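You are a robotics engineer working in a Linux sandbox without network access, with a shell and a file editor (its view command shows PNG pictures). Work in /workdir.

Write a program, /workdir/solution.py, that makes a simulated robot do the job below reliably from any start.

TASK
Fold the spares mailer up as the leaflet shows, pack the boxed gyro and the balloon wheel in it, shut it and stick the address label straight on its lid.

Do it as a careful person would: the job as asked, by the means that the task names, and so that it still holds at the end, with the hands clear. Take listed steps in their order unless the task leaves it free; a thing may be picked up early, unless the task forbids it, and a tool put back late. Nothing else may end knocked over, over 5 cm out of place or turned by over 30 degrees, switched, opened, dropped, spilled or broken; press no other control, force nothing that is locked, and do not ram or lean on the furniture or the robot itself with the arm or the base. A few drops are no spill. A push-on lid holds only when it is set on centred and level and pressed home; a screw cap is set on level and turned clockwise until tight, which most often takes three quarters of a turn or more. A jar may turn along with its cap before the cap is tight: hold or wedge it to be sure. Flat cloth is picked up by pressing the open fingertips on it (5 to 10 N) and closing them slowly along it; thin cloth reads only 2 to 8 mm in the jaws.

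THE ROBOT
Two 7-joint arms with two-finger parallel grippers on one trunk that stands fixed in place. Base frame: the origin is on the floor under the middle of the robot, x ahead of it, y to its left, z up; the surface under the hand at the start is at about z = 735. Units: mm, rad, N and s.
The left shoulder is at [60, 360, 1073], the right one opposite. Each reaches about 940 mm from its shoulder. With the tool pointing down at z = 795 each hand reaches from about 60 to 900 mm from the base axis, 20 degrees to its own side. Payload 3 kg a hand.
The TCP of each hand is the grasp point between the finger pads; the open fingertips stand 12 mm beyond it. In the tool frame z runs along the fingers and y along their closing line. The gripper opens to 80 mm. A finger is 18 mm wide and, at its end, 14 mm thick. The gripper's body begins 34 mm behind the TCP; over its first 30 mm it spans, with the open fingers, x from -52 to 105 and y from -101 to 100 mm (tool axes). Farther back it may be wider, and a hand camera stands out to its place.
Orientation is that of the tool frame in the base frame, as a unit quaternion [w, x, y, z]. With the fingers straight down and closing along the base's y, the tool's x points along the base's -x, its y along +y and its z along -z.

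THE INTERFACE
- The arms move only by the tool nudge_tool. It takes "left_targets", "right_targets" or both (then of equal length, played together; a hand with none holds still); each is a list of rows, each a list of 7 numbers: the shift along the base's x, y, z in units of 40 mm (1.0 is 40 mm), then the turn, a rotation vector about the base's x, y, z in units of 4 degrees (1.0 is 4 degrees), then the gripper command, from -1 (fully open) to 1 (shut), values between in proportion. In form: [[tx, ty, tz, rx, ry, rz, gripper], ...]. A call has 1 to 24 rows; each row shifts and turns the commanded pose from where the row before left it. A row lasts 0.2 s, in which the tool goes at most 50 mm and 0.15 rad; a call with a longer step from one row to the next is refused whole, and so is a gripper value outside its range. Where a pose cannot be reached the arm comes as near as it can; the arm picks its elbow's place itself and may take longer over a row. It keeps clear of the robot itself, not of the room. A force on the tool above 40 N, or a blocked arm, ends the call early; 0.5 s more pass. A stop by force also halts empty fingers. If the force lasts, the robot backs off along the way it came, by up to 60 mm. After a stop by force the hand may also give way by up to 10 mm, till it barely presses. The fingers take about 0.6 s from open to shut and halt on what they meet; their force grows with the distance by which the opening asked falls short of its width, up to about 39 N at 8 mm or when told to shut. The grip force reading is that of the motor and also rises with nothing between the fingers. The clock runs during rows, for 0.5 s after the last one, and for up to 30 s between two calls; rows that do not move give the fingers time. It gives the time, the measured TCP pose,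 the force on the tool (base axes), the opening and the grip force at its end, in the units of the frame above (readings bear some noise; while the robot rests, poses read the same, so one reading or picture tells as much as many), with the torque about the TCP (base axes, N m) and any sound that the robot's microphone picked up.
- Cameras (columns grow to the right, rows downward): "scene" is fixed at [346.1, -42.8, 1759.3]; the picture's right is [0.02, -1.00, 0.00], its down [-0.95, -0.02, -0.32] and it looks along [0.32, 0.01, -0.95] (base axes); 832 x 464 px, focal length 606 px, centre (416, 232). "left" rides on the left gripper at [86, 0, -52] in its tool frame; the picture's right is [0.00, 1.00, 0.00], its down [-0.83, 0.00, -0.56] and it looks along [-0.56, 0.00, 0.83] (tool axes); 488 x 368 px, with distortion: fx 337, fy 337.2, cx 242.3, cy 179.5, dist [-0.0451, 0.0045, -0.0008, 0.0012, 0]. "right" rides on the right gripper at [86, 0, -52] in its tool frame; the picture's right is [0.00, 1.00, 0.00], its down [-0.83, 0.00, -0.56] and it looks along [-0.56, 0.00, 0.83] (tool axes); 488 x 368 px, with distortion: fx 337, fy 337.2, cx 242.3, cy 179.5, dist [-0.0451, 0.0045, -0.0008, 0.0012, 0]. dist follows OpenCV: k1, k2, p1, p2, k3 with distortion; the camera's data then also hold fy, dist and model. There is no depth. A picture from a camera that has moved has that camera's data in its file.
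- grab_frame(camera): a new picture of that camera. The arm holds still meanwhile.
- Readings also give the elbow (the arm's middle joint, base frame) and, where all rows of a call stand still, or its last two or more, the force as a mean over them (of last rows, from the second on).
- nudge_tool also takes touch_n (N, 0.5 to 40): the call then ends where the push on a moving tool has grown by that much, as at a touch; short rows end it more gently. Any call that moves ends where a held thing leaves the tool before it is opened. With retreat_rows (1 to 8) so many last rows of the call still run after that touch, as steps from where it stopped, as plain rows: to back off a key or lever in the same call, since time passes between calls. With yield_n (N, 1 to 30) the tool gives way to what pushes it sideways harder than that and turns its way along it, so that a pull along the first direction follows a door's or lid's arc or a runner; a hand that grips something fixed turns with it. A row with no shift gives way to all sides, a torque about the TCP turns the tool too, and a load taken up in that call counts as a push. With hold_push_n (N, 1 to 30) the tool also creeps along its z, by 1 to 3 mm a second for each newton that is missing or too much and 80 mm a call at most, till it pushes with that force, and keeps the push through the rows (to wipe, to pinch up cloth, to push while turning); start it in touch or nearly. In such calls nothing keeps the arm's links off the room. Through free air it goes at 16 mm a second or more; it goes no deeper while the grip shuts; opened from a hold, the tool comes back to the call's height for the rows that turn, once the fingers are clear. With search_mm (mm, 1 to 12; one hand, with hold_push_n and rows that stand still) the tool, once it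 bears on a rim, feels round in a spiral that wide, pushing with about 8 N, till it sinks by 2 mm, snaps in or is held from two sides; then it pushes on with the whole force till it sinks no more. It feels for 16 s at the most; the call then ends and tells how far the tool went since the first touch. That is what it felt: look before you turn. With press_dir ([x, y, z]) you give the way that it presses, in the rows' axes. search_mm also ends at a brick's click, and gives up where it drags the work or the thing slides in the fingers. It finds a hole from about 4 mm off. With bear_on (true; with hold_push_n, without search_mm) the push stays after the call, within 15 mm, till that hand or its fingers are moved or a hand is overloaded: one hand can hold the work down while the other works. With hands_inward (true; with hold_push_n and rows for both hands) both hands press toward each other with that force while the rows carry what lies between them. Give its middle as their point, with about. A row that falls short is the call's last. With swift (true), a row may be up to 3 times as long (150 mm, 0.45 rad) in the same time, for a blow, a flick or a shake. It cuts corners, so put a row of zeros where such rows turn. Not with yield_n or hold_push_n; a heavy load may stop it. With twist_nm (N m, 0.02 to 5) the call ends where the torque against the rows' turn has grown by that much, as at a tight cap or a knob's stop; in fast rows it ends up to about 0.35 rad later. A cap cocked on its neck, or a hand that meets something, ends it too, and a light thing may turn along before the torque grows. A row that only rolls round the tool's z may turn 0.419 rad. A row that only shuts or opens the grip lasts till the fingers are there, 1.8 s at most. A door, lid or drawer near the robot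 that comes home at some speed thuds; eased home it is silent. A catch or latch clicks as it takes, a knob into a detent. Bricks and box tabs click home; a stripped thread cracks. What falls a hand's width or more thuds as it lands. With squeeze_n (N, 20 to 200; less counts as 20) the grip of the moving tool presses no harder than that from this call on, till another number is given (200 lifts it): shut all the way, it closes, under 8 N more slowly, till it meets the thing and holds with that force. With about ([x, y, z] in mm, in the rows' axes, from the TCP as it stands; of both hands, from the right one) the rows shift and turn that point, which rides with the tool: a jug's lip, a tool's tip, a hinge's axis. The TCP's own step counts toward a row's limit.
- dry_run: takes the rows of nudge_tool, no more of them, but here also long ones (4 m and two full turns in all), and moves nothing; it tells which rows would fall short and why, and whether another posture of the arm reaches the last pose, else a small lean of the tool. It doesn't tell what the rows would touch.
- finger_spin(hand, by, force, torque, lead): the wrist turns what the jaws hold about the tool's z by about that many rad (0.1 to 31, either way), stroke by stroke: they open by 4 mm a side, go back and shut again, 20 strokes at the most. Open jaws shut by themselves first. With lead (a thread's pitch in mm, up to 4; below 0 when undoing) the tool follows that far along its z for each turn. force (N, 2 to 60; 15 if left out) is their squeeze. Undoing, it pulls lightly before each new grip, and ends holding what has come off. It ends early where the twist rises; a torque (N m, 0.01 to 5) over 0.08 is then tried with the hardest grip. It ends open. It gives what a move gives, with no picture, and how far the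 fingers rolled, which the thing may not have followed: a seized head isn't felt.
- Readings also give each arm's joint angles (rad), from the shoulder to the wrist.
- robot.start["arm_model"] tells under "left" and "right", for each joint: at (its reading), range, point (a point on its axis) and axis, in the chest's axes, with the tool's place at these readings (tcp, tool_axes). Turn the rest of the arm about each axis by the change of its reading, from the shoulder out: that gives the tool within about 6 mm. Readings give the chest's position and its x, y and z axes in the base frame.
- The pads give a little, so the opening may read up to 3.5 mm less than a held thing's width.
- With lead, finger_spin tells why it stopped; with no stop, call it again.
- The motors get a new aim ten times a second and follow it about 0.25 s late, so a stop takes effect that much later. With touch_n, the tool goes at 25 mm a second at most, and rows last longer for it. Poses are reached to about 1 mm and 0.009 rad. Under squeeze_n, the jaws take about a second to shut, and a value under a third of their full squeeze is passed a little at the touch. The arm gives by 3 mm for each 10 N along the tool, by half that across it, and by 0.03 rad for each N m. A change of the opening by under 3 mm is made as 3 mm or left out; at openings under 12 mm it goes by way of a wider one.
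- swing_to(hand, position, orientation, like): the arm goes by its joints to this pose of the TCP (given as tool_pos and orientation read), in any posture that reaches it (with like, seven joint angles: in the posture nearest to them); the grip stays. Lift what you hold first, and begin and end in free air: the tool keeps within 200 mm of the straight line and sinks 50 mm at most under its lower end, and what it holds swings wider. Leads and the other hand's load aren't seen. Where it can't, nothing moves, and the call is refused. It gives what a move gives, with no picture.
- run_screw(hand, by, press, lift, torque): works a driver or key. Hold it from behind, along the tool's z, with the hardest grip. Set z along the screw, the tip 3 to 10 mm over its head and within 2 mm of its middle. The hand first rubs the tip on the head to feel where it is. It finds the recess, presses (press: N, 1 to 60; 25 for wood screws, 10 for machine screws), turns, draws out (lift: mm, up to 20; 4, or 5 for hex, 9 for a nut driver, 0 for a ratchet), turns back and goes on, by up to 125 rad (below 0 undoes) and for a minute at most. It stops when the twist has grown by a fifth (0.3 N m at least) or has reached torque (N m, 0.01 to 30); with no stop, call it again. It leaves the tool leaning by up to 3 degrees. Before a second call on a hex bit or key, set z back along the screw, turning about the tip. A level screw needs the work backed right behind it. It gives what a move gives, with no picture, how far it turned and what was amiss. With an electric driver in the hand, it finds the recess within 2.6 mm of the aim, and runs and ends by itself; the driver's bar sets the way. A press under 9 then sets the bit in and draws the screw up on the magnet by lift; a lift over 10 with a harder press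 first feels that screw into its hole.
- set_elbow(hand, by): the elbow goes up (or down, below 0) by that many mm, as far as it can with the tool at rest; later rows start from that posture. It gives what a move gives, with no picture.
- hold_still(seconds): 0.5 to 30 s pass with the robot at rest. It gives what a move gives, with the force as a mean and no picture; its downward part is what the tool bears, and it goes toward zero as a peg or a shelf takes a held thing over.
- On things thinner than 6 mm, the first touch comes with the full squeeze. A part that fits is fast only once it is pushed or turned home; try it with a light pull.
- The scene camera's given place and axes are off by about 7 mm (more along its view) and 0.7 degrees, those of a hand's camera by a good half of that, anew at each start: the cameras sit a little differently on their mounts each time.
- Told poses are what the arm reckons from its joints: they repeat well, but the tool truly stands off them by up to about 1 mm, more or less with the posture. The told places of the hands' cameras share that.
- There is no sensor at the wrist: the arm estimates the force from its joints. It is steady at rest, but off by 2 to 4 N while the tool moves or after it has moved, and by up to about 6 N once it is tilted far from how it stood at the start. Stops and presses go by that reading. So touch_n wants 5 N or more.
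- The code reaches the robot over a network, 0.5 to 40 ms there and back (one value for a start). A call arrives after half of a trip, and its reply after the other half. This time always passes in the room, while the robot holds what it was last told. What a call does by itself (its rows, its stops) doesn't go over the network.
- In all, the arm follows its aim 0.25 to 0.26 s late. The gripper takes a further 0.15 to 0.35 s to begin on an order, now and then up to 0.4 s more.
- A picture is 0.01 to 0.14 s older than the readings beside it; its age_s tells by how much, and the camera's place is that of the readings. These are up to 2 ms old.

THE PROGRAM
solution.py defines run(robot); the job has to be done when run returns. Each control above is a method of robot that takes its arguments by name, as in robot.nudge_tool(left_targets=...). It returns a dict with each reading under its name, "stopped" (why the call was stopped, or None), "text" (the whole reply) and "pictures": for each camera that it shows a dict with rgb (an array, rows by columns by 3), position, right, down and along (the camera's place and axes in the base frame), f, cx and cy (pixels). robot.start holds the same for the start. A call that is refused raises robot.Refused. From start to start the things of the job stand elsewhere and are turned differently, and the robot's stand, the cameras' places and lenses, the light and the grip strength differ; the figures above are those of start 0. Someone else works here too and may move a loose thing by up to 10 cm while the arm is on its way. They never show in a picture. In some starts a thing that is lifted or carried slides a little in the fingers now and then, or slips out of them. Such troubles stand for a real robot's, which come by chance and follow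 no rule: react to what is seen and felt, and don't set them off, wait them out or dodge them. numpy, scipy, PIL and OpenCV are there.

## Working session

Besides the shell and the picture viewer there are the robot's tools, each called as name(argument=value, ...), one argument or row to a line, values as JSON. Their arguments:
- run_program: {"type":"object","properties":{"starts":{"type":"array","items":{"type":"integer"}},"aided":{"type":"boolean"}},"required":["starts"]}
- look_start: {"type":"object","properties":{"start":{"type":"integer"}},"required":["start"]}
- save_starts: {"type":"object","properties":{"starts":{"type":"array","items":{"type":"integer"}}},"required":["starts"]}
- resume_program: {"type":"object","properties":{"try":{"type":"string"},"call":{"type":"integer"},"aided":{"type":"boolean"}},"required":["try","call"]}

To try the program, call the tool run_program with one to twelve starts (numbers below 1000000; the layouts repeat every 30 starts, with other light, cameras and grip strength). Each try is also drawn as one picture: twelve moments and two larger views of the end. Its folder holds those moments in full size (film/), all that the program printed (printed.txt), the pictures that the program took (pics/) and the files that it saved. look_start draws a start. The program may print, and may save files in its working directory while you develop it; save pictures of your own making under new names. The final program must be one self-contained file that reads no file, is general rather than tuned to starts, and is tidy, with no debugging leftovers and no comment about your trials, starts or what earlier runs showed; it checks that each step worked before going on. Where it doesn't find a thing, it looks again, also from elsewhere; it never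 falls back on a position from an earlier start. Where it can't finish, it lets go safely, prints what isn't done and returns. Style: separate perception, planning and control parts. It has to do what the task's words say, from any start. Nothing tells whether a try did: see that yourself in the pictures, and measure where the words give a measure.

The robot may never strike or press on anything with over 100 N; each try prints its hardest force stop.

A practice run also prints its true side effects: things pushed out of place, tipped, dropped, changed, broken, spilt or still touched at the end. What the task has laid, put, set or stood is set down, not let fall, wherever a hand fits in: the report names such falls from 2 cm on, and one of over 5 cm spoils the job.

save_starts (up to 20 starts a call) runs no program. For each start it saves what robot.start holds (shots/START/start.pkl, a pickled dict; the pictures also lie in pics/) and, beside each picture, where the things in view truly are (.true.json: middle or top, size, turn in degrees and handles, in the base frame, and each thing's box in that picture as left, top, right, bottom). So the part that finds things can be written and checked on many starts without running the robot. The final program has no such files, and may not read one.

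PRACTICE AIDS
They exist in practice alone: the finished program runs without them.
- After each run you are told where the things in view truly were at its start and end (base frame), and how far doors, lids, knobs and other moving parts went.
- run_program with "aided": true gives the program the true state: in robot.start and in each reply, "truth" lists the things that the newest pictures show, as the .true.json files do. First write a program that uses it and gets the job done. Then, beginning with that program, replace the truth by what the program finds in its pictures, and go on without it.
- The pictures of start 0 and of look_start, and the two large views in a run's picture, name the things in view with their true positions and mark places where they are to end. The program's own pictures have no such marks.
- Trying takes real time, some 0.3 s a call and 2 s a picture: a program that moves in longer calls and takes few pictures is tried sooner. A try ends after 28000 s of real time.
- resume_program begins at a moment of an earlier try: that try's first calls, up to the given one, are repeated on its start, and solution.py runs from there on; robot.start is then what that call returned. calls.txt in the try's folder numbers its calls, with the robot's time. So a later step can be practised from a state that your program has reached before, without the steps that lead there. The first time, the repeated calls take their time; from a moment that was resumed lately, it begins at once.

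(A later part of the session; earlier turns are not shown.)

run_program(
  starts=[112,113,114,115,116,117,118,119,120,121,122,123],
)

```text
start 112: the program ran to its end; ended at 679 s after 407 calls; force stops 2, the hardest at 40 N; side effects: none; picture: runs/090_start112/film.png
truly, at the start (base frame, mm): spares mailer middle [576.0, -51.0, 748.0], turned -94.0 degrees; boxed gyro middle [706.0, 244.0, 755.0], turned -164.0 degrees; spares mailer inside top [580.0, -51.0, 750.0], turned -94.0 degrees; balloon wheel middle [593.0, 257.0, 755.0], turned -117.0 degrees; address label middle [652.0, -355.0, 822.0], turned -89.0 degrees; label feeder middle [690.0, -354.0, 784.0], turned -89.0 degrees; spares mailer right inner wall middle [563.0, -242.0, 748.0], turned to -0.0 degrees (shut 90.0, open 0.0); spares mailer right wall top middle [565.0, -210.0, 748.0], turned to -0.0 degrees (shut 90.0, open 0.0); spares mailer left inner wall middle [589.0, 141.0, 748.0], turned to -0.0 degrees (shut 90.0, open 0.0); spares mailer right back ear middle [652.0, -176.0, 748.0], turned to 0.0 degrees (shut 90.0, open 0.0); spares mailer right outer wall middle [567.0, -178.0, 748.0], turned to 0.0 degrees (shut 90.0, open 0.0); spares mailer left wall top middle [587.0, 109.0, 748.0], turned to -0.0 degrees (shut 90.0, open 0.0); spares mailer right lid wing middle [738.0, -170.0, 748.0], turned to 0.0 degrees (shut 90.0, open 0.0); spares mailer left outer wall middle [584.0, 77.0, 748.0], turned to 0.0 degrees (shut 90.0, open 0.0); spares mailer left back ear middle [668.0, 63.0, 748.0], turned to 0.0 degrees (shut 90.0, open 0.0); spares mailer right front ear middle [484.0, -164.0, 748.0], turned to -0.0 degrees (shut 90.0, open 0.0)
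truly, at the end (base frame, mm): spares mailer middle [531.0, -4.0, 748.0], turned -87.0 degrees; address label middle [534.0, -27.0, 806.0], turned -87.0 degrees; spares mailer left wall top middle [526.0, 91.0, 807.0], turned to 89.3 degrees (shut 90.0, open 0.0); spares mailer right wall top middle [537.0, -99.0, 807.0], turned to 89.2 degrees (shut 90.0, open 0.0); spares mailer left lid wing middle [527.0, 78.0, 783.0], turned to 103.3 degrees (shut 90.0, open 0.0); spares mailer right lid wing middle [536.0, -87.0, 783.0], turned to 101.6 degrees (shut 90.0, open 0.0); spares mailer left outer wall middle [526.0, 94.0, 778.0], turned to 89.5 degrees (shut 90.0, open 0.0); spares mailer right outer wall middle [537.0, -103.0, 778.0], turned to 89.5 degrees (shut 90.0, open 0.0); spares mailer left inner wall middle [526.0, 87.0, 778.0], turned to 90.0 degrees (shut 90.0, open 0.0); spares mailer right inner wall middle [536.0, -96.0, 778.0], turned to 90.1 degrees (shut 90.0, open 0.0); spares mailer lid middle [532.0, -4.0, 804.0], turned to 91.5 degrees (shut 90.0, open 0.0); spares mailer back wall middle [587.0, -1.0, 778.0], turned to 90.9 degrees (shut 90.0, open 0.0); spares mailer tuck flap middle [477.0, -7.0, 776.0], turned to 88.0 degrees (shut 90.0, open 0.0); spares mailer front wall middle [474.0, -8.0, 777.0], turned to 89.3 degrees (shut 90.0, open 0.0); black project board middle [645.0, -10.0, 741.0], turned -89.0 degrees; label feeder middle [694.0, -353.0, 784.0], turned -90.0 degrees
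truly, parts that move: spares mailer right inner wall turns from 90 (shut) to 0 (open) degrees: -0 at the start, -0 to 134.6 on the way, 90.1 at the end; spares mailer right wall top turns from 90 (shut) to 0 (open) degrees: -0 at the start, -0 to 91.6 on the way, 89.2 at the end; spares mailer left inner wall turns from 90 (shut) to 0 (open) degrees: -0 at the start, -0 to 109.4 on the way, 90 at the end; spares mailer right back ear turns from 90 (shut) to 0 (open) degrees: 0 at the start, -32.6 to 157.8 on the way, 89.5 at the end; spares mailer right outer wall turns from 90 (shut) to 0 (open) degrees: 0 at the start, -0.6 to 90.6 on the way, 89.5 at the end; spares mailer left wall top turns from 90 (shut) to 0 (open) degrees: -0 at the start, -0.1 to 97.8 on the way, 89.3 at the end; spares mailer right lid wing turns from 90 (shut) to 0 (open) degrees: 0 at the start, 0 to 172 on the way, 101.6 at the end; spares mailer left outer wall turns from 90 (shut) to 0 (open) degrees: 0 at the start, 0 to 90.5 on the way, 89.5 at the end
The mailer is packed, shut and labelled.

start 113: the program ran to its end; ended at 264 s after 145 calls; force stops 0; side effects: none; picture: runs/090_start113/film.png
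truly, at the start (base frame, mm): spares mailer middle [569.0, -39.0, 748.0], turned -90.0 degrees; boxed gyro middle [720.0, 360.0, 755.0], turned 149.0 degrees; spares mailer inside top [573.0, -39.0, 750.0], turned -90.0 degrees; balloon wheel middle [627.0, 290.0, 755.0], turned 31.0 degrees; address label middle [653.0, -385.0, 822.0], turned -90.0 degrees; spares mailer left inner wall middle [570.0, 153.0, 748.0], turned to -0.0 degrees (shut 90.0, open 0.0); spares mailer left wall top middle [570.0, 121.0, 748.0], turned to -0.0 degrees (shut 90.0, open 0.0); spares mailer left front ear middle [486.0, 81.0, 748.0], turned to -0.0 degrees (shut 90.0, open 0.0); spares mailer left outer wall middle [570.0, 89.0, 748.0], turned to 0.0 degrees (shut 90.0, open 0.0); spares mailer right front ear middle [484.0, -158.0, 748.0], turned to -0.0 degrees (shut 90.0, open 0.0); spares mailer right inner wall middle [568.0, -231.0, 748.0], turned to -0.0 degrees (shut 90.0, open 0.0); spares mailer left back ear middle [654.0, 80.0, 748.0], turned to 0.0 degrees (shut 90.0, open 0.0); spares mailer right wall top middle [568.0, -199.0, 748.0], turned to -0.0 degrees (shut 90.0, open 0.0); spares mailer right outer wall middle [568.0, -166.0, 748.0], turned to 0.0 degrees (shut 90.0, open 0.0); spares mailer front wall middle [484.0, -38.0, 748.0], turned to 0.0 degrees (shut 90.0, open 0.0); spares mailer right back ear middle [653.0, -159.0, 748.0], turned to 0.0 degrees (shut 90.0, open 0.0)
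truly, at the end (base frame, mm): spares mailer middle [545.0, -43.0, 748.0], turned -93.0 degrees; boxed gyro middle [720.0, 360.0, 755.0], turned 149.0 degrees; spares mailer inside top [549.0, -43.0, 750.0], turned -93.0 degrees; balloon wheel middle [628.0, 290.0, 755.0], turned 31.0 degrees; address label middle [653.0, -385.0, 822.0], turned -90.0 degrees; spares mailer right lid wing middle [626.0, -155.0, 856.0], turned to -0.1 degrees (shut 90.0, open 0.0); spares mailer left lid wing middle [636.0, 61.0, 856.0], turned to 1.2 degrees (shut 90.0, open 0.0); spares mailer tuck flap middle [668.0, -49.0, 926.0], turned to -1.2 degrees (shut 90.0, open 0.0); spares mailer lid middle [631.0, -47.0, 855.0], turned to -23.4 degrees (shut 90.0, open 0.0); spares mailer left front ear middle [478.0, 80.0, 771.0], turned to 0.0 degrees (shut 90.0, open 0.0); spares mailer right front ear middle [487.0, -134.0, 786.0], turned to 92.7 degrees (shut 90.0, open 0.0); spares mailer front wall middle [471.0, -39.0, 771.0], turned to 52.9 degrees (shut 90.0, open 0.0); spares mailer right back ear middle [574.0, -138.0, 778.0], turned to 92.2 degrees (shut 90.0, open 0.0); spares mailer right inner wall middle [536.0, -234.0, 749.0], turned to 0.0 degrees (shut 90.0, open 0.0); spares mailer right wall top middle [537.0, -202.0, 749.0], turned to 0.0 degrees (shut 90.0, open 0.0); spares mailer right outer wall middle [539.0, -170.0, 748.0], turned to 0.0 degrees (shut 90.0, open 0.0)
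truly, parts that move: spares mailer left inner wall turns from 90 (shut) to 0 (open) degrees: -0 at the start, -0 to 0.1 on the way, 0 at the end; spares mailer left wall top turns from 90 (shut) to 0 (open) degrees: -0 at the start, -0.1 to 0.4 on the way, 0.3 at the end; spares mailer left front ear turns from 90 (shut) to 0 (open) degrees: -0 at the start, -0 to -0 on the way, 0 at the end; spares mailer left outer wall turns from 90 (shut) to 0 (open) degrees: 0 at the start, 0 to 0.7 on the way, 0.2 at the end; spares mailer right front ear turns from 90 (shut) to 0 (open) degrees: -0 at the start, -0 to 159.9 on the way, 92.7 at the end; spares mailer right inner wall turns from 90 (shut) to 0 (open) degrees: -0 at the start, -0 to 0.1 on the way, 0 at the end; spares mailer left back ear turns from 90 (shut) to 0 (open) degrees: 0 at the start, -58.8 to 2.1 on the way, -25.8 at the end; spares mailer right wall top turns from 90 (shut) to 0 (open) degrees: -0 at the start, -0.1 to -0 on the way, 0 at the end
Stopped while folding the right ears: the right front ear does not stay folded in.
Not done: folding the right ears, locking the right wall, taking it in the right hand, folding the left ears, locking the left wall, letting go of the tray, packing the gyro, packing the wheel, creasing the left wing, creasing the right wing, bending the tuck flap, shutting the lid, peeling the label, sticking the label on

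start 114: the program ran to its end; ended at 678 s after 411 calls; force stops 0; side effects: none; picture: runs/090_start114/film.png
truly, at the start (base frame, mm): spares mailer middle [563.0, 30.0, 748.0], turned -89.0 degrees; boxed gyro middle [723.0, 332.0, 755.0], turned -88.0 degrees; spares mailer inside top [567.0, 30.0, 750.0], turned -89.0 degrees; balloon wheel middle [476.0, 295.0, 755.0], turned -151.0 degrees; address label middle [654.0, -314.0, 822.0], turned -89.0 degrees; spares mailer right front ear middle [481.0, -91.0, 748.0], turned to -0.0 degrees (shut 90.0, open 0.0); spares mailer right outer wall middle [565.0, -98.0, 748.0], turned to 0.0 degrees (shut 90.0, open 0.0); spares mailer right wall top middle [566.0, -130.0, 748.0], turned to -0.0 degrees (shut 90.0, open 0.0); spares mailer right inner wall middle [566.0, -162.0, 748.0], turned to -0.0 degrees (shut 90.0, open 0.0); spares mailer left inner wall middle [561.0, 221.0, 748.0], turned to -0.0 degrees (shut 90.0, open 0.0); spares mailer front wall middle [478.0, 29.0, 748.0], turned to 0.0 degrees (shut 90.0, open 0.0); spares mailer right back ear middle [649.0, -89.0, 748.0], turned to 0.0 degrees (shut 90.0, open 0.0); spares mailer left wall top middle [561.0, 190.0, 748.0], turned to -0.0 degrees (shut 90.0, open 0.0); spares mailer left front ear middle [478.0, 148.0, 748.0], turned to -0.0 degrees (shut 90.0, open 0.0); spares mailer left outer wall middle [562.0, 157.0, 748.0], turned to 0.0 degrees (shut 90.0, open 0.0); spares mailer back wall middle [649.0, 31.0, 748.0], turned to -0.0 degrees (shut 90.0, open 0.0)
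truly, at the end (base frame, mm): address label middle [535.0, 17.0, 806.0], turned -87.0 degrees; spares mailer right wall top middle [539.0, -61.0, 807.0], turned to 88.7 degrees (shut 90.0, open 0.0); spares mailer left wall top middle [529.0, 129.0, 807.0], turned to 89.0 degrees (shut 90.0, open 0.0); spares mailer right lid wing middle [539.0, -49.0, 783.0], turned to 101.6 degrees (shut 90.0, open 0.0); spares mailer left lid wing middle [530.0, 116.0, 783.0], turned to 103.3 degrees (shut 90.0, open 0.0); spares mailer right outer wall middle [540.0, -65.0, 778.0], turned to 89.5 degrees (shut 90.0, open 0.0); spares mailer left outer wall middle [528.0, 132.0, 778.0], turned to 89.5 degrees (shut 90.0, open 0.0); spares mailer right inner wall middle [539.0, -58.0, 778.0], turned to 90.6 degrees (shut 90.0, open 0.0); spares mailer left inner wall middle [529.0, 125.0, 778.0], turned to 90.3 degrees (shut 90.0, open 0.0); spares mailer lid middle [535.0, 34.0, 804.0], turned to 91.5 degrees (shut 90.0, open 0.0); spares mailer back wall middle [590.0, 37.0, 778.0], turned to 90.9 degrees (shut 90.0, open 0.0); spares mailer tuck flap middle [480.0, 31.0, 776.0], turned to 88.0 degrees (shut 90.0, open 0.0); spares mailer front wall middle [477.0, 30.0, 777.0], turned to 89.4 degrees (shut 90.0, open 0.0); black project board middle [647.0, 31.0, 741.0], turned -89.0 degrees; label feeder middle [692.0, -314.0, 784.0], turned -89.0 degrees
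truly, parts that move: spares mailer right front ear turns from 90 (shut) to 0 (open) degrees: -0 at the start, -0 to 159.8 on the way, 89.5 at the end; spares mailer right outer wall turns from 90 (shut) to 0 (open) degrees: 0 at the start, 0 to 90.6 on the way, 89.5 at the end; spares mailer right wall top turns from 90 (shut) to 0 (open) degrees: -0 at the start, -0.1 to 91.4 on the way, 88.7 at the end; spares mailer right inner wall turns from 90 (shut) to 0 (open) degrees: -0 at the start, -0 to 134.4 on the way, 90.6 at the end; spares mailer left inner wall turns from 90 (shut) to 0 (open) degrees: -0 at the start, -0 to 109.4 on the way, 90.3 at the end; spares mailer front wall turns from 90 (shut) to 0 (open) degrees: 0 at the start, 0 to 91.7 on the way, 89.4 at the end; spares mailer right back ear turns from 90 (shut) to 0 (open) degrees: 0 at the start, -33.5 to 158.9 on the way, 89.5 at the end; spares mailer left wall top turns from 90 (shut) to 0 (open) degrees: -0 at the start, -0.1 to 98.5 on the way, 89 at the end
The mailer is packed, shut and labelled.

start 115: the program ran to its end; ended at 675 s after 405 calls; force stops 0; side effects: none; picture: runs/090_start115/film.png
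truly, at the start (base frame, mm): spares mailer middle [564.0, 30.0, 748.0], turned -89.0 degrees; boxed gyro middle [721.0, 379.0, 755.0], turned 63.0 degrees; spares mailer inside top [568.0, 30.0, 750.0], turned -89.0 degrees; balloon wheel middle [565.0, 404.0, 755.0], turned 160.0 degrees; address label middle [654.0, -314.0, 822.0], turned -89.0 degrees; spares mailer right inner wall middle [566.0, -162.0, 748.0], turned to -0.0 degrees (shut 90.0, open 0.0); spares mailer right wall top middle [566.0, -130.0, 748.0], turned to -0.0 degrees (shut 90.0, open 0.0); spares mailer right outer wall middle [565.0, -98.0, 748.0], turned to 0.0 degrees (shut 90.0, open 0.0); spares mailer right front ear middle [481.0, -91.0, 748.0], turned to -0.0 degrees (shut 90.0, open 0.0); spares mailer right back ear middle [649.0, -89.0, 748.0], turned to 0.0 degrees (shut 90.0, open 0.0); label feeder middle [692.0, -314.0, 784.0], turned -89.0 degrees; spares mailer left inner wall middle [561.0, 222.0, 748.0], turned to -0.0 degrees (shut 90.0, open 0.0); spares mailer left wall top middle [562.0, 190.0, 748.0], turned to -0.0 degrees (shut 90.0, open 0.0); spares mailer right lid wing middle [735.0, -76.0, 748.0], turned to 0.0 degrees (shut 90.0, open 0.0); spares mailer front wall middle [478.0, 29.0, 748.0], turned to 0.0 degrees (shut 90.0, open 0.0); spares mailer left outer wall middle [562.0, 157.0, 748.0], turned to 0.0 degrees (shut 90.0, open 0.0)
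truly, at the end (base frame, mm): address label middle [533.0, 17.0, 806.0], turned -89.0 degrees; spares mailer left wall top middle [529.0, 133.0, 807.0], turned to 89.0 degrees (shut 90.0, open 0.0); spares mailer right wall top middle [534.0, -58.0, 807.0], turned to 89.8 degrees (shut 90.0, open 0.0); spares mailer left lid wing middle [530.0, 120.0, 783.0], turned to 103.3 degrees (shut 90.0, open 0.0); spares mailer left outer wall middle [529.0, 136.0, 778.0], turned to 89.5 degrees (shut 90.0, open 0.0); spares mailer left inner wall middle [529.0, 129.0, 778.0], turned to 90.3 degrees (shut 90.0, open 0.0); spares mailer right lid wing middle [534.0, -45.0, 783.0], turned to 101.6 degrees (shut 90.0, open 0.0); spares mailer right outer wall middle [534.0, -61.0, 778.0], turned to 89.5 degrees (shut 90.0, open 0.0); spares mailer right inner wall middle [533.0, -54.0, 778.0], turned to 89.5 degrees (shut 90.0, open 0.0); spares mailer lid middle [532.0, 38.0, 804.0], turned to 91.5 degrees (shut 90.0, open 0.0); spares mailer back wall middle [587.0, 39.0, 778.0], turned to 90.9 degrees (shut 90.0, open 0.0); spares mailer tuck flap middle [478.0, 36.0, 776.0], turned to 88.0 degrees (shut 90.0, open 0.0); spares mailer front wall middle [474.0, 36.0, 777.0], turned to 89.4 degrees (shut 90.0, open 0.0); black project board middle [647.0, 31.0, 741.0], turned -89.0 degrees; label feeder middle [696.0, -313.0, 784.0], turned -89.0 degrees
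truly, parts that move: spares mailer right inner wall turns from 90 (shut) to 0 (open) degrees: -0 at the start, -0 to 123.3 on the way, 89.5 at the end; spares mailer right wall top turns from 90 (shut) to 0 (open) degrees: -0 at the start, -0 to 91.4 on the way, 89.8 at the end; spares mailer right outer wall turns from 90 (shut) to 0 (open) degrees: 0 at the start, 0 to 90.5 on the way, 89.5 at the end; spares mailer right front ear turns from 90 (shut) to 0 (open) degrees: -0 at the start, -0 to 163 on the way, 89.5 at the end; spares mailer right back ear turns from 90 (shut) to 0 (open) degrees: 0 at the start, -33.3 to 160.4 on the way, 89.5 at the end; spares mailer left inner wall turns from 90 (shut) to 0 (open) degrees: -0 at the start, -0 to 133 on the way, 90.3 at the end; spares mailer left wall top turns from 90 (shut) to 0 (open) degrees: -0 at the start, -0.1 to 90.8 on the way, 89 at the end; spares mailer right lid wing turns from 90 (shut) to 0 (open) degrees: 0 at the start, 0 to 172 on the way, 101.6 at the end
The mailer is packed, shut and labelled.

start 116: the program ran to its end; ended at 674 s after 400 calls; force stops 1, the hardest at 40 N; side effects: none; picture: runs/090_start116/film.png
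truly, at the start (base frame, mm): spares mailer middle [570.0, 56.0, 748.0], turned -90.0 degrees; boxed gyro middle [723.0, 313.0, 755.0], turned -8.0 degrees; spares mailer inside top [574.0, 56.0, 750.0], turned -90.0 degrees; balloon wheel middle [552.0, 371.0, 755.0], turned 86.0 degrees; address label middle [658.0, -289.0, 822.0], turned -90.0 degrees; spares mailer left inner wall middle [568.0, 247.0, 748.0], turned to -0.0 degrees (shut 90.0, open 0.0); spares mailer left wall top middle [569.0, 216.0, 748.0], turned to -0.0 degrees (shut 90.0, open 0.0); spares mailer left front ear middle [485.0, 175.0, 748.0], turned to -0.0 degrees (shut 90.0, open 0.0); spares mailer left outer wall middle [569.0, 183.0, 748.0], turned to 0.0 degrees (shut 90.0, open 0.0); spares mailer right back ear middle [655.0, -64.0, 748.0], turned to 0.0 degrees (shut 90.0, open 0.0); spares mailer right wall top middle [571.0, -104.0, 748.0], turned to -0.0 degrees (shut 90.0, open 0.0); spares mailer right inner wall middle [571.0, -136.0, 748.0], turned to -0.0 degrees (shut 90.0, open 0.0); spares mailer right outer wall middle [570.0, -72.0, 748.0], turned to 0.0 degrees (shut 90.0, open 0.0); spares mailer right lid wing middle [741.0, -51.0, 748.0], turned to 0.0 degrees (shut 90.0, open 0.0); label feeder middle [696.0, -288.0, 784.0], turned -90.0 degrees; spares mailer left back ear middle [653.0, 176.0, 748.0], turned to 0.0 degrees (shut 90.0, open 0.0)
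truly, at the end (base frame, mm): spares mailer middle [537.0, 59.0, 748.0], turned -87.0 degrees; address label middle [539.0, 39.0, 806.0], turned -87.0 degrees; spares mailer left wall top middle [533.0, 154.0, 807.0], turned to 88.9 degrees (shut 90.0, open 0.0); spares mailer right wall top middle [541.0, -36.0, 807.0], turned to 88.8 degrees (shut 90.0, open 0.0); spares mailer left lid wing middle [534.0, 141.0, 783.0], turned to 103.3 degrees (shut 90.0, open 0.0); spares mailer left outer wall middle [533.0, 158.0, 778.0], turned to 89.5 degrees (shut 90.0, open 0.0); spares mailer left inner wall middle [533.0, 151.0, 778.0], turned to 90.3 degrees (shut 90.0, open 0.0); spares mailer right lid wing middle [541.0, -23.0, 783.0], turned to 101.6 degrees (shut 90.0, open 0.0); spares mailer right outer wall middle [541.0, -39.0, 778.0], turned to 89.5 degrees (shut 90.0, open 0.0); spares mailer right inner wall middle [541.0, -32.0, 778.0], turned to 90.5 degrees (shut 90.0, open 0.0); spares mailer lid middle [538.0, 59.0, 804.0], turned to 91.5 degrees (shut 90.0, open 0.0); spares mailer back wall middle [593.0, 62.0, 778.0], turned to 90.9 degrees (shut 90.0, open 0.0); spares mailer tuck flap middle [483.0, 57.0, 776.0], turned to 88.0 degrees (shut 90.0, open 0.0); spares mailer front wall middle [480.0, 57.0, 777.0], turned to 89.3 degrees (shut 90.0, open 0.0); black project board middle [653.0, 56.0, 741.0], turned -90.0 degrees; label feeder middle [696.0, -289.0, 784.0], turned -90.0 degrees
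truly, parts that move: spares mailer left inner wall turns from 90 (shut) to 0 (open) degrees: -0 at the start, -0 to 133.9 on the way, 90.3 at the end; spares mailer left wall top turns from 90 (shut) to 0 (open) degrees: -0 at the start, -0.1 to 90.8 on the way, 88.9 at the end; spares mailer left front ear turns from 90 (shut) to 0 (open) degrees: -0 at the start, -0 to 166.3 on the way, 89.8 at the end; spares mailer left outer wall turns from 90 (shut) to 0 (open) degrees: 0 at the start, 0 to 90.6 on the way, 89.5 at the end; spares mailer right back ear turns from 90 (shut) to 0 (open) degrees: 0 at the start, -33.9 to 158.9 on the way, 89.5 at the end; spares mailer right wall top turns from 90 (shut) to 0 (open) degrees: -0 at the start, -0 to 91.2 on the way, 88.8 at the end; spares mailer right inner wall turns from 90 (shut) to 0 (open) degrees: -0 at the start, -0 to 134.4 on the way, 90.5 at the end; spares mailer right outer wall turns from 90 (shut) to 0 (open) degrees: 0 at the start, 0 to 90.6 on the way, 89.5 at the end
The mailer is packed, shut and labelled.

start 117: the program ran to its end; ended at 678 s after 405 calls; force stops 0; side effects: none; picture: runs/090_start117/film.png
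truly, at the start (base frame, mm): spares mailer middle [572.0, 30.0, 748.0], turned -90.0 degrees; boxed gyro middle [695.0, 292.0, 755.0], turned 138.0 degrees; spares mailer inside top [576.0, 30.0, 750.0], turned -90.0 degrees; balloon wheel middle [570.0, 380.0, 755.0], turned 41.0 degrees; address label middle [658.0, -315.0, 822.0], turned -90.0 degrees; spares mailer left inner wall middle [572.0, 222.0, 748.0], turned to -0.0 degrees (shut 90.0, open 0.0); spares mailer left wall top middle [572.0, 190.0, 748.0], turned to -0.0 degrees (shut 90.0, open 0.0); spares mailer left front ear middle [488.0, 150.0, 748.0], turned to -0.0 degrees (shut 90.0, open 0.0); spares mailer left outer wall middle [572.0, 158.0, 748.0], turned to 0.0 degrees (shut 90.0, open 0.0); spares mailer right inner wall middle [572.0, -162.0, 748.0], turned to -0.0 degrees (shut 90.0, open 0.0); spares mailer right wall top middle [572.0, -130.0, 748.0], turned to -0.0 degrees (shut 90.0, open 0.0); spares mailer right front ear middle [488.0, -90.0, 748.0], turned to -0.0 degrees (shut 90.0, open 0.0); spares mailer right outer wall middle [572.0, -98.0, 748.0], turned to 0.0 degrees (shut 90.0, open 0.0); spares mailer left back ear middle [656.0, 150.0, 748.0], turned to 0.0 degrees (shut 90.0, open 0.0); spares mailer right back ear middle [656.0, -90.0, 748.0], turned to 0.0 degrees (shut 90.0, open 0.0); label feeder middle [696.0, -315.0, 784.0], turned -90.0 degrees
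truly, at the end (base frame, mm): address label middle [543.0, 22.0, 806.0], turned -89.0 degrees; spares mailer left wall top middle [540.0, 136.0, 807.0], turned to 89.1 degrees (shut 90.0, open 0.0); spares mailer right wall top middle [544.0, -55.0, 807.0], turned to 88.8 degrees (shut 90.0, open 0.0); spares mailer left lid wing middle [541.0, 123.0, 783.0], turned to 103.3 degrees (shut 90.0, open 0.0); spares mailer left outer wall middle [540.0, 139.0, 778.0], turned to 89.5 degrees (shut 90.0, open 0.0); spares mailer right lid wing middle [544.0, -42.0, 783.0], turned to 101.7 degrees (shut 90.0, open 0.0); spares mailer left inner wall middle [540.0, 132.0, 778.0], turned to 90.2 degrees (shut 90.0, open 0.0); spares mailer right outer wall middle [544.0, -58.0, 778.0], turned to 89.5 degrees (shut 90.0, open 0.0); spares mailer right inner wall middle [544.0, -51.0, 778.0], turned to 90.5 degrees (shut 90.0, open 0.0); spares mailer lid middle [543.0, 40.0, 804.0], turned to 91.5 degrees (shut 90.0, open 0.0); spares mailer back wall middle [598.0, 41.0, 778.0], turned to 90.9 degrees (shut 90.0, open 0.0); spares mailer tuck flap middle [488.0, 40.0, 776.0], turned to 88.0 degrees (shut 90.0, open 0.0); spares mailer front wall middle [485.0, 39.0, 777.0], turned to 89.4 degrees (shut 90.0, open 0.0); black project board middle [656.0, 30.0, 741.0], turned -90.0 degrees; label feeder middle [697.0, -315.0, 784.0], turned -90.0 degrees
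truly, parts that move: spares mailer left inner wall turns from 90 (shut) to 0 (open) degrees: -0 at the start, -0 to 112.8 on the way, 90.2 at the end; spares mailer left wall top turns from 90 (shut) to 0 (open) degrees: -0 at the start, -0 to 98.7 on the way, 89.1 at the end; spares mailer left front ear turns from 90 (shut) to 0 (open) degrees: -0 at the start, -0 to 161.8 on the way, 89.6 at the end; spares mailer left outer wall turns from 90 (shut) to 0 (open) degrees: 0 at the start, 0 to 90.5 on the way, 89.5 at the end; spares mailer right inner wall turns from 90 (shut) to 0 (open) degrees: -0 at the start, -0 to 134.8 on the way, 90.5 at the end; spares mailer right wall top turns from 90 (shut) to 0 (open) degrees: -0 at the start, -0 to 91 on the way, 88.8 at the end; spares mailer right front ear turns from 90 (shut) to 0 (open) degrees: -0 at the start, -0 to 161.4 on the way, 89.5 at the end; spares mailer right outer wall turns from 90 (shut) to 0 (open) degrees: 0 at the start, -0.1 to 90.6 on the way, 89.5 at the end
The mailer is packed, shut and labelled.

start 118: the program ran to its end; ended at 699 s after 428 calls; force stops 1, the hardest at 40 N; side effects: none; picture: runs/090_start118/film.png
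truly, at the start (base frame, mm): spares mailer middle [565.0, -5.0, 748.0], turned -90.0 degrees; boxed gyro middle [716.0, 345.0, 755.0], turned -82.0 degrees; spares mailer inside top [569.0, -5.0, 750.0], turned -90.0 degrees; balloon wheel middle [552.0, 315.0, 755.0], turned -24.0 degrees; address label middle [651.0, -350.0, 822.0], turned -90.0 degrees; spares mailer right back ear middle [649.0, -125.0, 748.0], turned to 0.0 degrees (shut 90.0, open 0.0); spares mailer right lid wing middle [735.0, -113.0, 748.0], turned to 0.0 degrees (shut 90.0, open 0.0); spares mailer right wall top middle [565.0, -165.0, 748.0], turned to -0.0 degrees (shut 90.0, open 0.0); spares mailer right outer wall middle [565.0, -132.0, 748.0], turned to 0.0 degrees (shut 90.0, open 0.0); spares mailer right inner wall middle [565.0, -197.0, 748.0], turned to -0.0 degrees (shut 90.0, open 0.0); label feeder middle [689.0, -350.0, 784.0], turned -90.0 degrees; spares mailer back wall middle [650.0, -5.0, 748.0], turned to -0.0 degrees (shut 90.0, open 0.0); spares mailer left inner wall middle [565.0, 187.0, 748.0], turned to -0.0 degrees (shut 90.0, open 0.0); spares mailer lid middle [734.0, -5.0, 748.0], turned to 0.0 degrees (shut 90.0, open 0.0); black project board middle [648.0, -5.0, 741.0], turned -90.0 degrees; spares mailer left wall top middle [565.0, 155.0, 748.0], turned to -0.0 degrees (shut 90.0, open 0.0)
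truly, at the end (base frame, mm): address label middle [533.0, -24.0, 806.0], turned -89.0 degrees; spares mailer left wall top middle [529.0, 93.0, 807.0], turned to 89.1 degrees (shut 90.0, open 0.0); spares mailer right wall top middle [532.0, -98.0, 807.0], turned to 88.4 degrees (shut 90.0, open 0.0); spares mailer left lid wing middle [530.0, 79.0, 783.0], turned to 103.3 degrees (shut 90.0, open 0.0); spares mailer right lid wing middle [533.0, -85.0, 783.0], turned to 101.7 degrees (shut 90.0, open 0.0); spares mailer left outer wall middle [529.0, 96.0, 778.0], turned to 89.5 degrees (shut 90.0, open 0.0); spares mailer right outer wall middle [532.0, -101.0, 778.0], turned to 89.5 degrees (shut 90.0, open 0.0); spares mailer left inner wall middle [530.0, 89.0, 778.0], turned to 90.2 degrees (shut 90.0, open 0.0); spares mailer right inner wall middle [532.0, -94.0, 778.0], turned to 90.9 degrees (shut 90.0, open 0.0); spares mailer lid middle [532.0, -3.0, 804.0], turned to 91.5 degrees (shut 90.0, open 0.0); spares mailer back wall middle [587.0, -2.0, 778.0], turned to 90.9 degrees (shut 90.0, open 0.0); spares mailer tuck flap middle [477.0, -3.0, 776.0], turned to 88.0 degrees (shut 90.0, open 0.0); spares mailer front wall middle [474.0, -4.0, 777.0], turned to 89.4 degrees (shut 90.0, open 0.0); black project board middle [648.0, -5.0, 741.0], turned -90.0 degrees; label feeder middle [691.0, -350.0, 784.0], turned -90.0 degrees
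truly, parts that move: spares mailer right back ear turns from 90 (shut) to 0 (open) degrees: 0 at the start, -33.5 to 160 on the way, 89.5 at the end; spares mailer right lid wing turns from 90 (shut) to 0 (open) degrees: 0 at the start, 0 to 172 on the way, 101.7 at the end; spares mailer right wall top turns from 90 (shut) to 0 (open) degrees: -0 at the start, -0.1 to 90.9 on the way, 88.4 at the end; spares mailer right outer wall turns from 90 (shut) to 0 (open) degrees: 0 at the start, 0 to 90.6 on the way, 89.5 at the end; spares mailer right inner wall turns from 90 (shut) to 0 (open) degrees: -0 at the start, -0 to 134.1 on the way, 90.9 at the end; spares mailer back wall turns from 90 (shut) to 0 (open) degrees: -0 at the start, -0 to 155.5 on the way, 90.9 at the end; spares mailer left inner wall turns from 90 (shut) to 0 (open) degrees: -0 at the start, -0 to 110.2 on the way, 90.2 at the end; spares mailer lid turns from 90 (shut) to 0 (open) degrees: 0 at the start, -48.2 to 91.5 on the way, 91.5 at the end
The mailer is packed, shut and labelled.

start 119: the program ran to its end; ended at 711 s after 439 calls; force stops 0; side effects: none; picture: runs/090_start119/film.png
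truly, at the start (base frame, mm): spares mailer middle [572.0, -20.0, 748.0], turned -90.0 degrees; boxed gyro middle [718.0, 321.0, 755.0], turned -124.0 degrees; spares mailer inside top [576.0, -20.0, 750.0], turned -90.0 degrees; balloon wheel middle [489.0, 256.0, 755.0], turned 138.0 degrees; address label middle [658.0, -365.0, 822.0], turned -90.0 degrees; spares mailer left inner wall middle [572.0, 172.0, 748.0], turned to -0.0 degrees (shut 90.0, open 0.0); spares mailer right front ear middle [488.0, -140.0, 748.0], turned to -0.0 degrees (shut 90.0, open 0.0); spares mailer left wall top middle [572.0, 140.0, 748.0], turned to -0.0 degrees (shut 90.0, open 0.0); spares mailer right outer wall middle [572.0, -148.0, 748.0], turned to 0.0 degrees (shut 90.0, open 0.0); spares mailer right wall top middle [572.0, -180.0, 748.0], turned to -0.0 degrees (shut 90.0, open 0.0); spares mailer right inner wall middle [572.0, -212.0, 748.0], turned to -0.0 degrees (shut 90.0, open 0.0); spares mailer left outer wall middle [572.0, 108.0, 748.0], turned to 0.0 degrees (shut 90.0, open 0.0); spares mailer left back ear middle [656.0, 100.0, 748.0], turned to 0.0 degrees (shut 90.0, open 0.0); spares mailer front wall middle [487.0, -20.0, 748.0], turned to 0.0 degrees (shut 90.0, open 0.0); spares mailer right back ear middle [656.0, -140.0, 748.0], turned to 0.0 degrees (shut 90.0, open 0.0); spares mailer left front ear middle [488.0, 100.0, 748.0], turned to -0.0 degrees (shut 90.0, open 0.0)
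truly, at the end (base frame, mm): address label middle [542.0, -36.0, 806.0], turned -89.0 degrees; spares mailer left wall top middle [538.0, 79.0, 807.0], turned to 88.6 degrees (shut 90.0, open 0.0); spares mailer right wall top middle [542.0, -111.0, 807.0], turned to 88.5 degrees (shut 90.0, open 0.0); spares mailer left lid wing middle [539.0, 66.0, 783.0], turned to 103.3 degrees (shut 90.0, open 0.0); spares mailer left outer wall middle [538.0, 83.0, 778.0], turned to 89.5 degrees (shut 90.0, open 0.0); spares mailer right lid wing middle [542.0, -98.0, 783.0], turned to 101.7 degrees (shut 90.0, open 0.0); spares mailer left inner wall middle [538.0, 76.0, 778.0], turned to 90.7 degrees (shut 90.0, open 0.0); spares mailer right outer wall middle [542.0, -114.0, 778.0], turned to 89.5 degrees (shut 90.0, open 0.0); spares mailer right inner wall middle [542.0, -107.0, 778.0], turned to 90.8 degrees (shut 90.0, open 0.0); spares mailer lid middle [541.0, -16.0, 804.0], turned to 91.5 degrees (shut 90.0, open 0.0); spares mailer front wall middle [483.0, -17.0, 777.0], turned to 89.3 degrees (shut 90.0, open 0.0); spares mailer tuck flap middle [486.0, -17.0, 776.0], turned to 88.0 degrees (shut 90.0, open 0.0); spares mailer back wall middle [596.0, -15.0, 778.0], turned to 90.9 degrees (shut 90.0, open 0.0); black project board middle [655.0, -20.0, 741.0], turned -90.0 degrees; label feeder middle [698.0, -365.0, 784.0], turned -90.0 degrees
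truly, parts that move: spares mailer left inner wall turns from 90 (shut) to 0 (open) degrees: -0 at the start, -0 to 133.3 on the way, 90.7 at the end; spares mailer right front ear turns from 90 (shut) to 0 (open) degrees: -0 at the start, -0 to 163.4 on the way, 89.5 at the end; spares mailer left wall top turns from 90 (shut) to 0 (open) degrees: -0 at the start, -0 to 90.7 on the way, 88.6 at the end; spares mailer right outer wall turns from 90 (shut) to 0 (open) degrees: 0 at the start, 0 to 90.6 on the way, 89.5 at the end; spares mailer right wall top turns from 90 (shut) to 0 (open) degrees: -0 at the start, -0 to 90.9 on the way, 88.5 at the end; spares mailer right inner wall turns from 90 (shut) to 0 (open) degrees: -0 at the start, -0 to 135.6 on the way, 90.8 at the end; spares mailer left outer wall turns from 90 (shut) to 0 (open) degrees: 0 at the start, 0 to 90.6 on the way, 89.5 at the end; spares mailer left back ear turns from 90 (shut) to 0 (open) degrees: 0 at the start, -58.9 to 160.3 on the way, 89.5 at the end
The mailer is packed, shut and labelled.

start 120: the program ran to its end; ended at 660 s after 398 calls; force stops 0; side effects: none; picture: runs/090_start120/film.png
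truly, at the start (base frame, mm): spares mailer middle [619.0, -6.0, 748.0], turned -90.0 degrees; boxed gyro middle [763.0, 316.0, 755.0], turned 56.0 degrees; spares mailer inside top [623.0, -6.0, 750.0], turned -90.0 degrees; balloon wheel middle [590.0, 272.0, 755.0], turned -167.0 degrees; address label middle [707.0, -350.0, 822.0], turned -90.0 degrees; spares mailer right front ear middle [535.0, -126.0, 748.0], turned to -0.0 degrees (shut 90.0, open 0.0); spares mailer left inner wall middle [617.0, 186.0, 748.0], turned to -0.0 degrees (shut 90.0, open 0.0); spares mailer right inner wall middle [620.0, -198.0, 748.0], turned to -0.0 degrees (shut 90.0, open 0.0); spares mailer right wall top middle [620.0, -166.0, 748.0], turned to -0.0 degrees (shut 90.0, open 0.0); spares mailer left wall top middle [617.0, 154.0, 748.0], turned to -0.0 degrees (shut 90.0, open 0.0); spares mailer right outer wall middle [620.0, -134.0, 748.0], turned to 0.0 degrees (shut 90.0, open 0.0); spares mailer left outer wall middle [618.0, 121.0, 748.0], turned to 0.0 degrees (shut 90.0, open 0.0); spares mailer left front ear middle [533.0, 113.0, 748.0], turned to -0.0 degrees (shut 90.0, open 0.0); spares mailer left back ear middle [702.0, 114.0, 748.0], turned to 0.0 degrees (shut 90.0, open 0.0); spares mailer front wall middle [533.0, -7.0, 748.0], turned to 0.0 degrees (shut 90.0, open 0.0); spares mailer right back ear middle [704.0, -125.0, 748.0], turned to 0.0 degrees (shut 90.0, open 0.0)
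truly, at the end (base frame, mm): address label middle [592.0, -22.0, 806.0], turned -88.0 degrees; spares mailer left wall top middle [587.0, 94.0, 807.0], turned to 89.4 degrees (shut 90.0, open 0.0); spares mailer right wall top middle [593.0, -96.0, 807.0], turned to 87.9 degrees (shut 90.0, open 0.0); spares mailer left lid wing middle [588.0, 81.0, 783.0], turned to 103.2 degrees (shut 90.0, open 0.0); spares mailer left outer wall middle [587.0, 97.0, 778.0], turned to 89.5 degrees (shut 90.0, open 0.0); spares mailer left inner wall middle [587.0, 90.0, 778.0], turned to 89.9 degrees (shut 90.0, open 0.0); spares mailer right lid wing middle [593.0, -84.0, 783.0], turned to 101.6 degrees (shut 90.0, open 0.0); spares mailer right outer wall middle [593.0, -100.0, 778.0], turned to 89.5 degrees (shut 90.0, open 0.0); spares mailer right inner wall middle [593.0, -93.0, 778.0], turned to 91.4 degrees (shut 90.0, open 0.0); spares mailer lid middle [591.0, -1.0, 804.0], turned to 91.5 degrees (shut 90.0, open 0.0); spares mailer back wall middle [646.0, 0.0, 778.0], turned to 90.9 degrees (shut 90.0, open 0.0); spares mailer tuck flap middle [536.0, -3.0, 776.0], turned to 88.0 degrees (shut 90.0, open 0.0); spares mailer front wall middle [533.0, -3.0, 777.0], turned to 89.4 degrees (shut 90.0, open 0.0); black project board middle [702.0, -6.0, 741.0], turned -90.0 degrees; label feeder middle [750.0, -350.0, 784.0], turned -90.0 degrees; mailer leaflet middle [1025.0, -70.0, 868.0], turned -90.0 degrees
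truly, parts that move: spares mailer right front ear turns from 90 (shut) to 0 (open) degrees: -0 at the start, -0 to 163.9 on the way, 89.5 at the end; spares mailer left inner wall turns from 90 (shut) to 0 (open) degrees: -0 at the start, -0 to 111 on the way, 89.9 at the end; spares mailer right inner wall turns from 90 (shut) to 0 (open) degrees: -0 at the start, -0 to 135.9 on the way, 91.4 at the end; spares mailer right wall top turns from 90 (shut) to 0 (open) degrees: -0 at the start, -0.1 to 90.2 on the way, 87.9 at the end; spares mailer left wall top turns from 90 (shut) to 0 (open) degrees: -0 at the start, -0 to 98.7 on the way, 89.4 at the end; spares mailer right outer wall turns from 90 (shut) to 0 (open) degrees: 0 at the start, -0.1 to 90.6 on the way, 89.5 at the end; spares mailer left outer wall turns from 90 (shut) to 0 (open) degrees: 0 at the start, 0 to 90.5 on the way, 89.5 at the end; spares mailer left front ear turns from 90 (shut) to 0 (open) degrees: -0 at the start, -0 to 161.7 on the way, 89.7 at the end
The mailer is packed, shut and labelled.

start 121: the program ran to its end; ended at 669 s after 402 calls; force stops 1, the hardest at 40 N; side effects: none; picture: runs/090_start121/film.png
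truly, at the start (base frame, mm): spares mailer middle [572.0, -71.0, 748.0], turned -77.0 degrees; boxed gyro middle [718.0, 227.0, 755.0], turned 85.0 degrees; spares mailer inside top [576.0, -71.0, 750.0], turned -77.0 degrees; balloon wheel middle [540.0, 221.0, 755.0], turned 95.0 degrees; address label middle [649.0, -402.0, 822.0], turned -91.0 degrees; spares mailer right front ear middle [516.0, -207.0, 748.0], turned to -0.0 degrees (shut 90.0, open 0.0); spares mailer left inner wall middle [530.0, 115.0, 748.0], turned to -0.0 degrees (shut 90.0, open 0.0); spares mailer left wall top middle [537.0, 84.0, 748.0], turned to -0.0 degrees (shut 90.0, open 0.0); spares mailer front wall middle [489.0, -90.0, 748.0], turned to 0.0 degrees (shut 90.0, open 0.0); spares mailer right outer wall middle [600.0, -196.0, 748.0], turned to 0.0 degrees (shut 90.0, open 0.0); spares mailer left outer wall middle [544.0, 53.0, 748.0], turned to 0.0 degrees (shut 90.0, open 0.0); spares mailer left back ear middle [627.0, 64.0, 748.0], turned to 0.0 degrees (shut 90.0, open 0.0); spares mailer right wall top middle [607.0, -227.0, 748.0], turned to -0.0 degrees (shut 90.0, open 0.0); spares mailer right inner wall middle [614.0, -258.0, 748.0], turned to -0.0 degrees (shut 90.0, open 0.0); spares mailer left lid wing middle [714.0, 72.0, 748.0], turned to 0.0 degrees (shut 90.0, open 0.0); spares mailer left front ear middle [463.0, 27.0, 748.0], turned to -0.0 degrees (shut 90.0, open 0.0)
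truly, at the end (base frame, mm): address label middle [542.0, -70.0, 806.0], turned -89.0 degrees; spares mailer left wall top middle [538.0, 45.0, 807.0], turned to 90.3 degrees (shut 90.0, open 0.0); spares mailer right wall top middle [543.0, -145.0, 807.0], turned to 88.8 degrees (shut 90.0, open 0.0); spares mailer left lid wing middle [539.0, 32.0, 783.0], turned to 103.2 degrees (shut 90.0, open 0.0); spares mailer left outer wall middle [538.0, 48.0, 778.0], turned to 89.5 degrees (shut 90.0, open 0.0); spares mailer right lid wing middle [544.0, -133.0, 783.0], turned to 101.5 degrees (shut 90.0, open 0.0); spares mailer left inner wall middle [539.0, 41.0, 778.0], turned to 89.0 degrees (shut 90.0, open 0.0); spares mailer right outer wall middle [543.0, -149.0, 778.0], turned to 89.5 degrees (shut 90.0, open 0.0); spares mailer right inner wall middle [543.0, -141.0, 778.0], turned to 90.5 degrees (shut 90.0, open 0.0); spares mailer lid middle [542.0, -50.0, 804.0], turned to 91.5 degrees (shut 90.0, open 0.0); spares mailer back wall middle [597.0, -49.0, 778.0], turned to 90.9 degrees (shut 90.0, open 0.0); spares mailer tuck flap middle [487.0, -51.0, 776.0], turned to 88.0 degrees (shut 90.0, open 0.0); spares mailer front wall middle [484.0, -52.0, 777.0], turned to 89.3 degrees (shut 90.0, open 0.0); black project board middle [650.0, -57.0, 741.0], turned -91.0 degrees; label feeder middle [692.0, -402.0, 784.0], turned -91.0 degrees
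truly, parts that move: spares mailer right front ear turns from 90 (shut) to 0 (open) degrees: -0 at the start, -0 to 159.5 on the way, 89.5 at the end; spares mailer left inner wall turns from 90 (shut) to 0 (open) degrees: -0 at the start, -0 to 110.5 on the way, 89 at the end; spares mailer left wall top turns from 90 (shut) to 0 (open) degrees: -0 at the start, -0 to 98.5 on the way, 90.3 at the end; spares mailer front wall turns from 90 (shut) to 0 (open) degrees: 0 at the start, 0 to 92.1 on the way, 89.3 at the end; spares mailer right outer wall turns from 90 (shut) to 0 (open) degrees: 0 at the start, -0.1 to 90.6 on the way, 89.5 at the end; spares mailer left outer wall turns from 90 (shut) to 0 (open) degrees: 0 at the start, 0 to 90.5 on the way, 89.5 at the end; spares mailer left back ear turns from 90 (shut) to 0 (open) degrees: 0 at the start, -59.3 to 160.9 on the way, 89.5 at the end; spares mailer right wall top turns from 90 (shut) to 0 (open) degrees: -0 at the start, -0 to 90.9 on the way, 88.8 at the end
The mailer is packed, shut and labelled.

start 122: the program ran to its end; ended at 673 s after 412 calls; force stops 0; side effects: none; picture: runs/090_start122/film.png
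truly, at the start (base frame, mm): spares mailer middle [567.0, -22.0, 748.0], turned -91.0 degrees; boxed gyro middle [705.0, 305.0, 755.0], turned -109.0 degrees; spares mailer inside top [571.0, -22.0, 750.0], turned -91.0 degrees; balloon wheel middle [539.0, 233.0, 755.0], turned 86.0 degrees; address label middle [650.0, -368.0, 822.0], turned -91.0 degrees; spares mailer left inner wall middle [569.0, 169.0, 748.0], turned to -0.0 degrees (shut 90.0, open 0.0); spares mailer left wall top middle [569.0, 138.0, 748.0], turned to -0.0 degrees (shut 90.0, open 0.0); spares mailer left front ear middle [484.0, 98.0, 748.0], turned to -0.0 degrees (shut 90.0, open 0.0); spares mailer left outer wall middle [568.0, 105.0, 748.0], turned to 0.0 degrees (shut 90.0, open 0.0); spares mailer right back ear middle [650.0, -143.0, 748.0], turned to 0.0 degrees (shut 90.0, open 0.0); spares mailer right wall top middle [566.0, -182.0, 748.0], turned to -0.0 degrees (shut 90.0, open 0.0); spares mailer right outer wall middle [566.0, -150.0, 748.0], turned to 0.0 degrees (shut 90.0, open 0.0); spares mailer right inner wall middle [565.0, -214.0, 748.0], turned to -0.0 degrees (shut 90.0, open 0.0); spares mailer left back ear middle [652.0, 97.0, 748.0], turned to 0.0 degrees (shut 90.0, open 0.0); spares mailer right lid wing middle [736.0, -132.0, 748.0], turned to 0.0 degrees (shut 90.0, open 0.0); label feeder middle [688.0, -368.0, 784.0], turned -91.0 degrees
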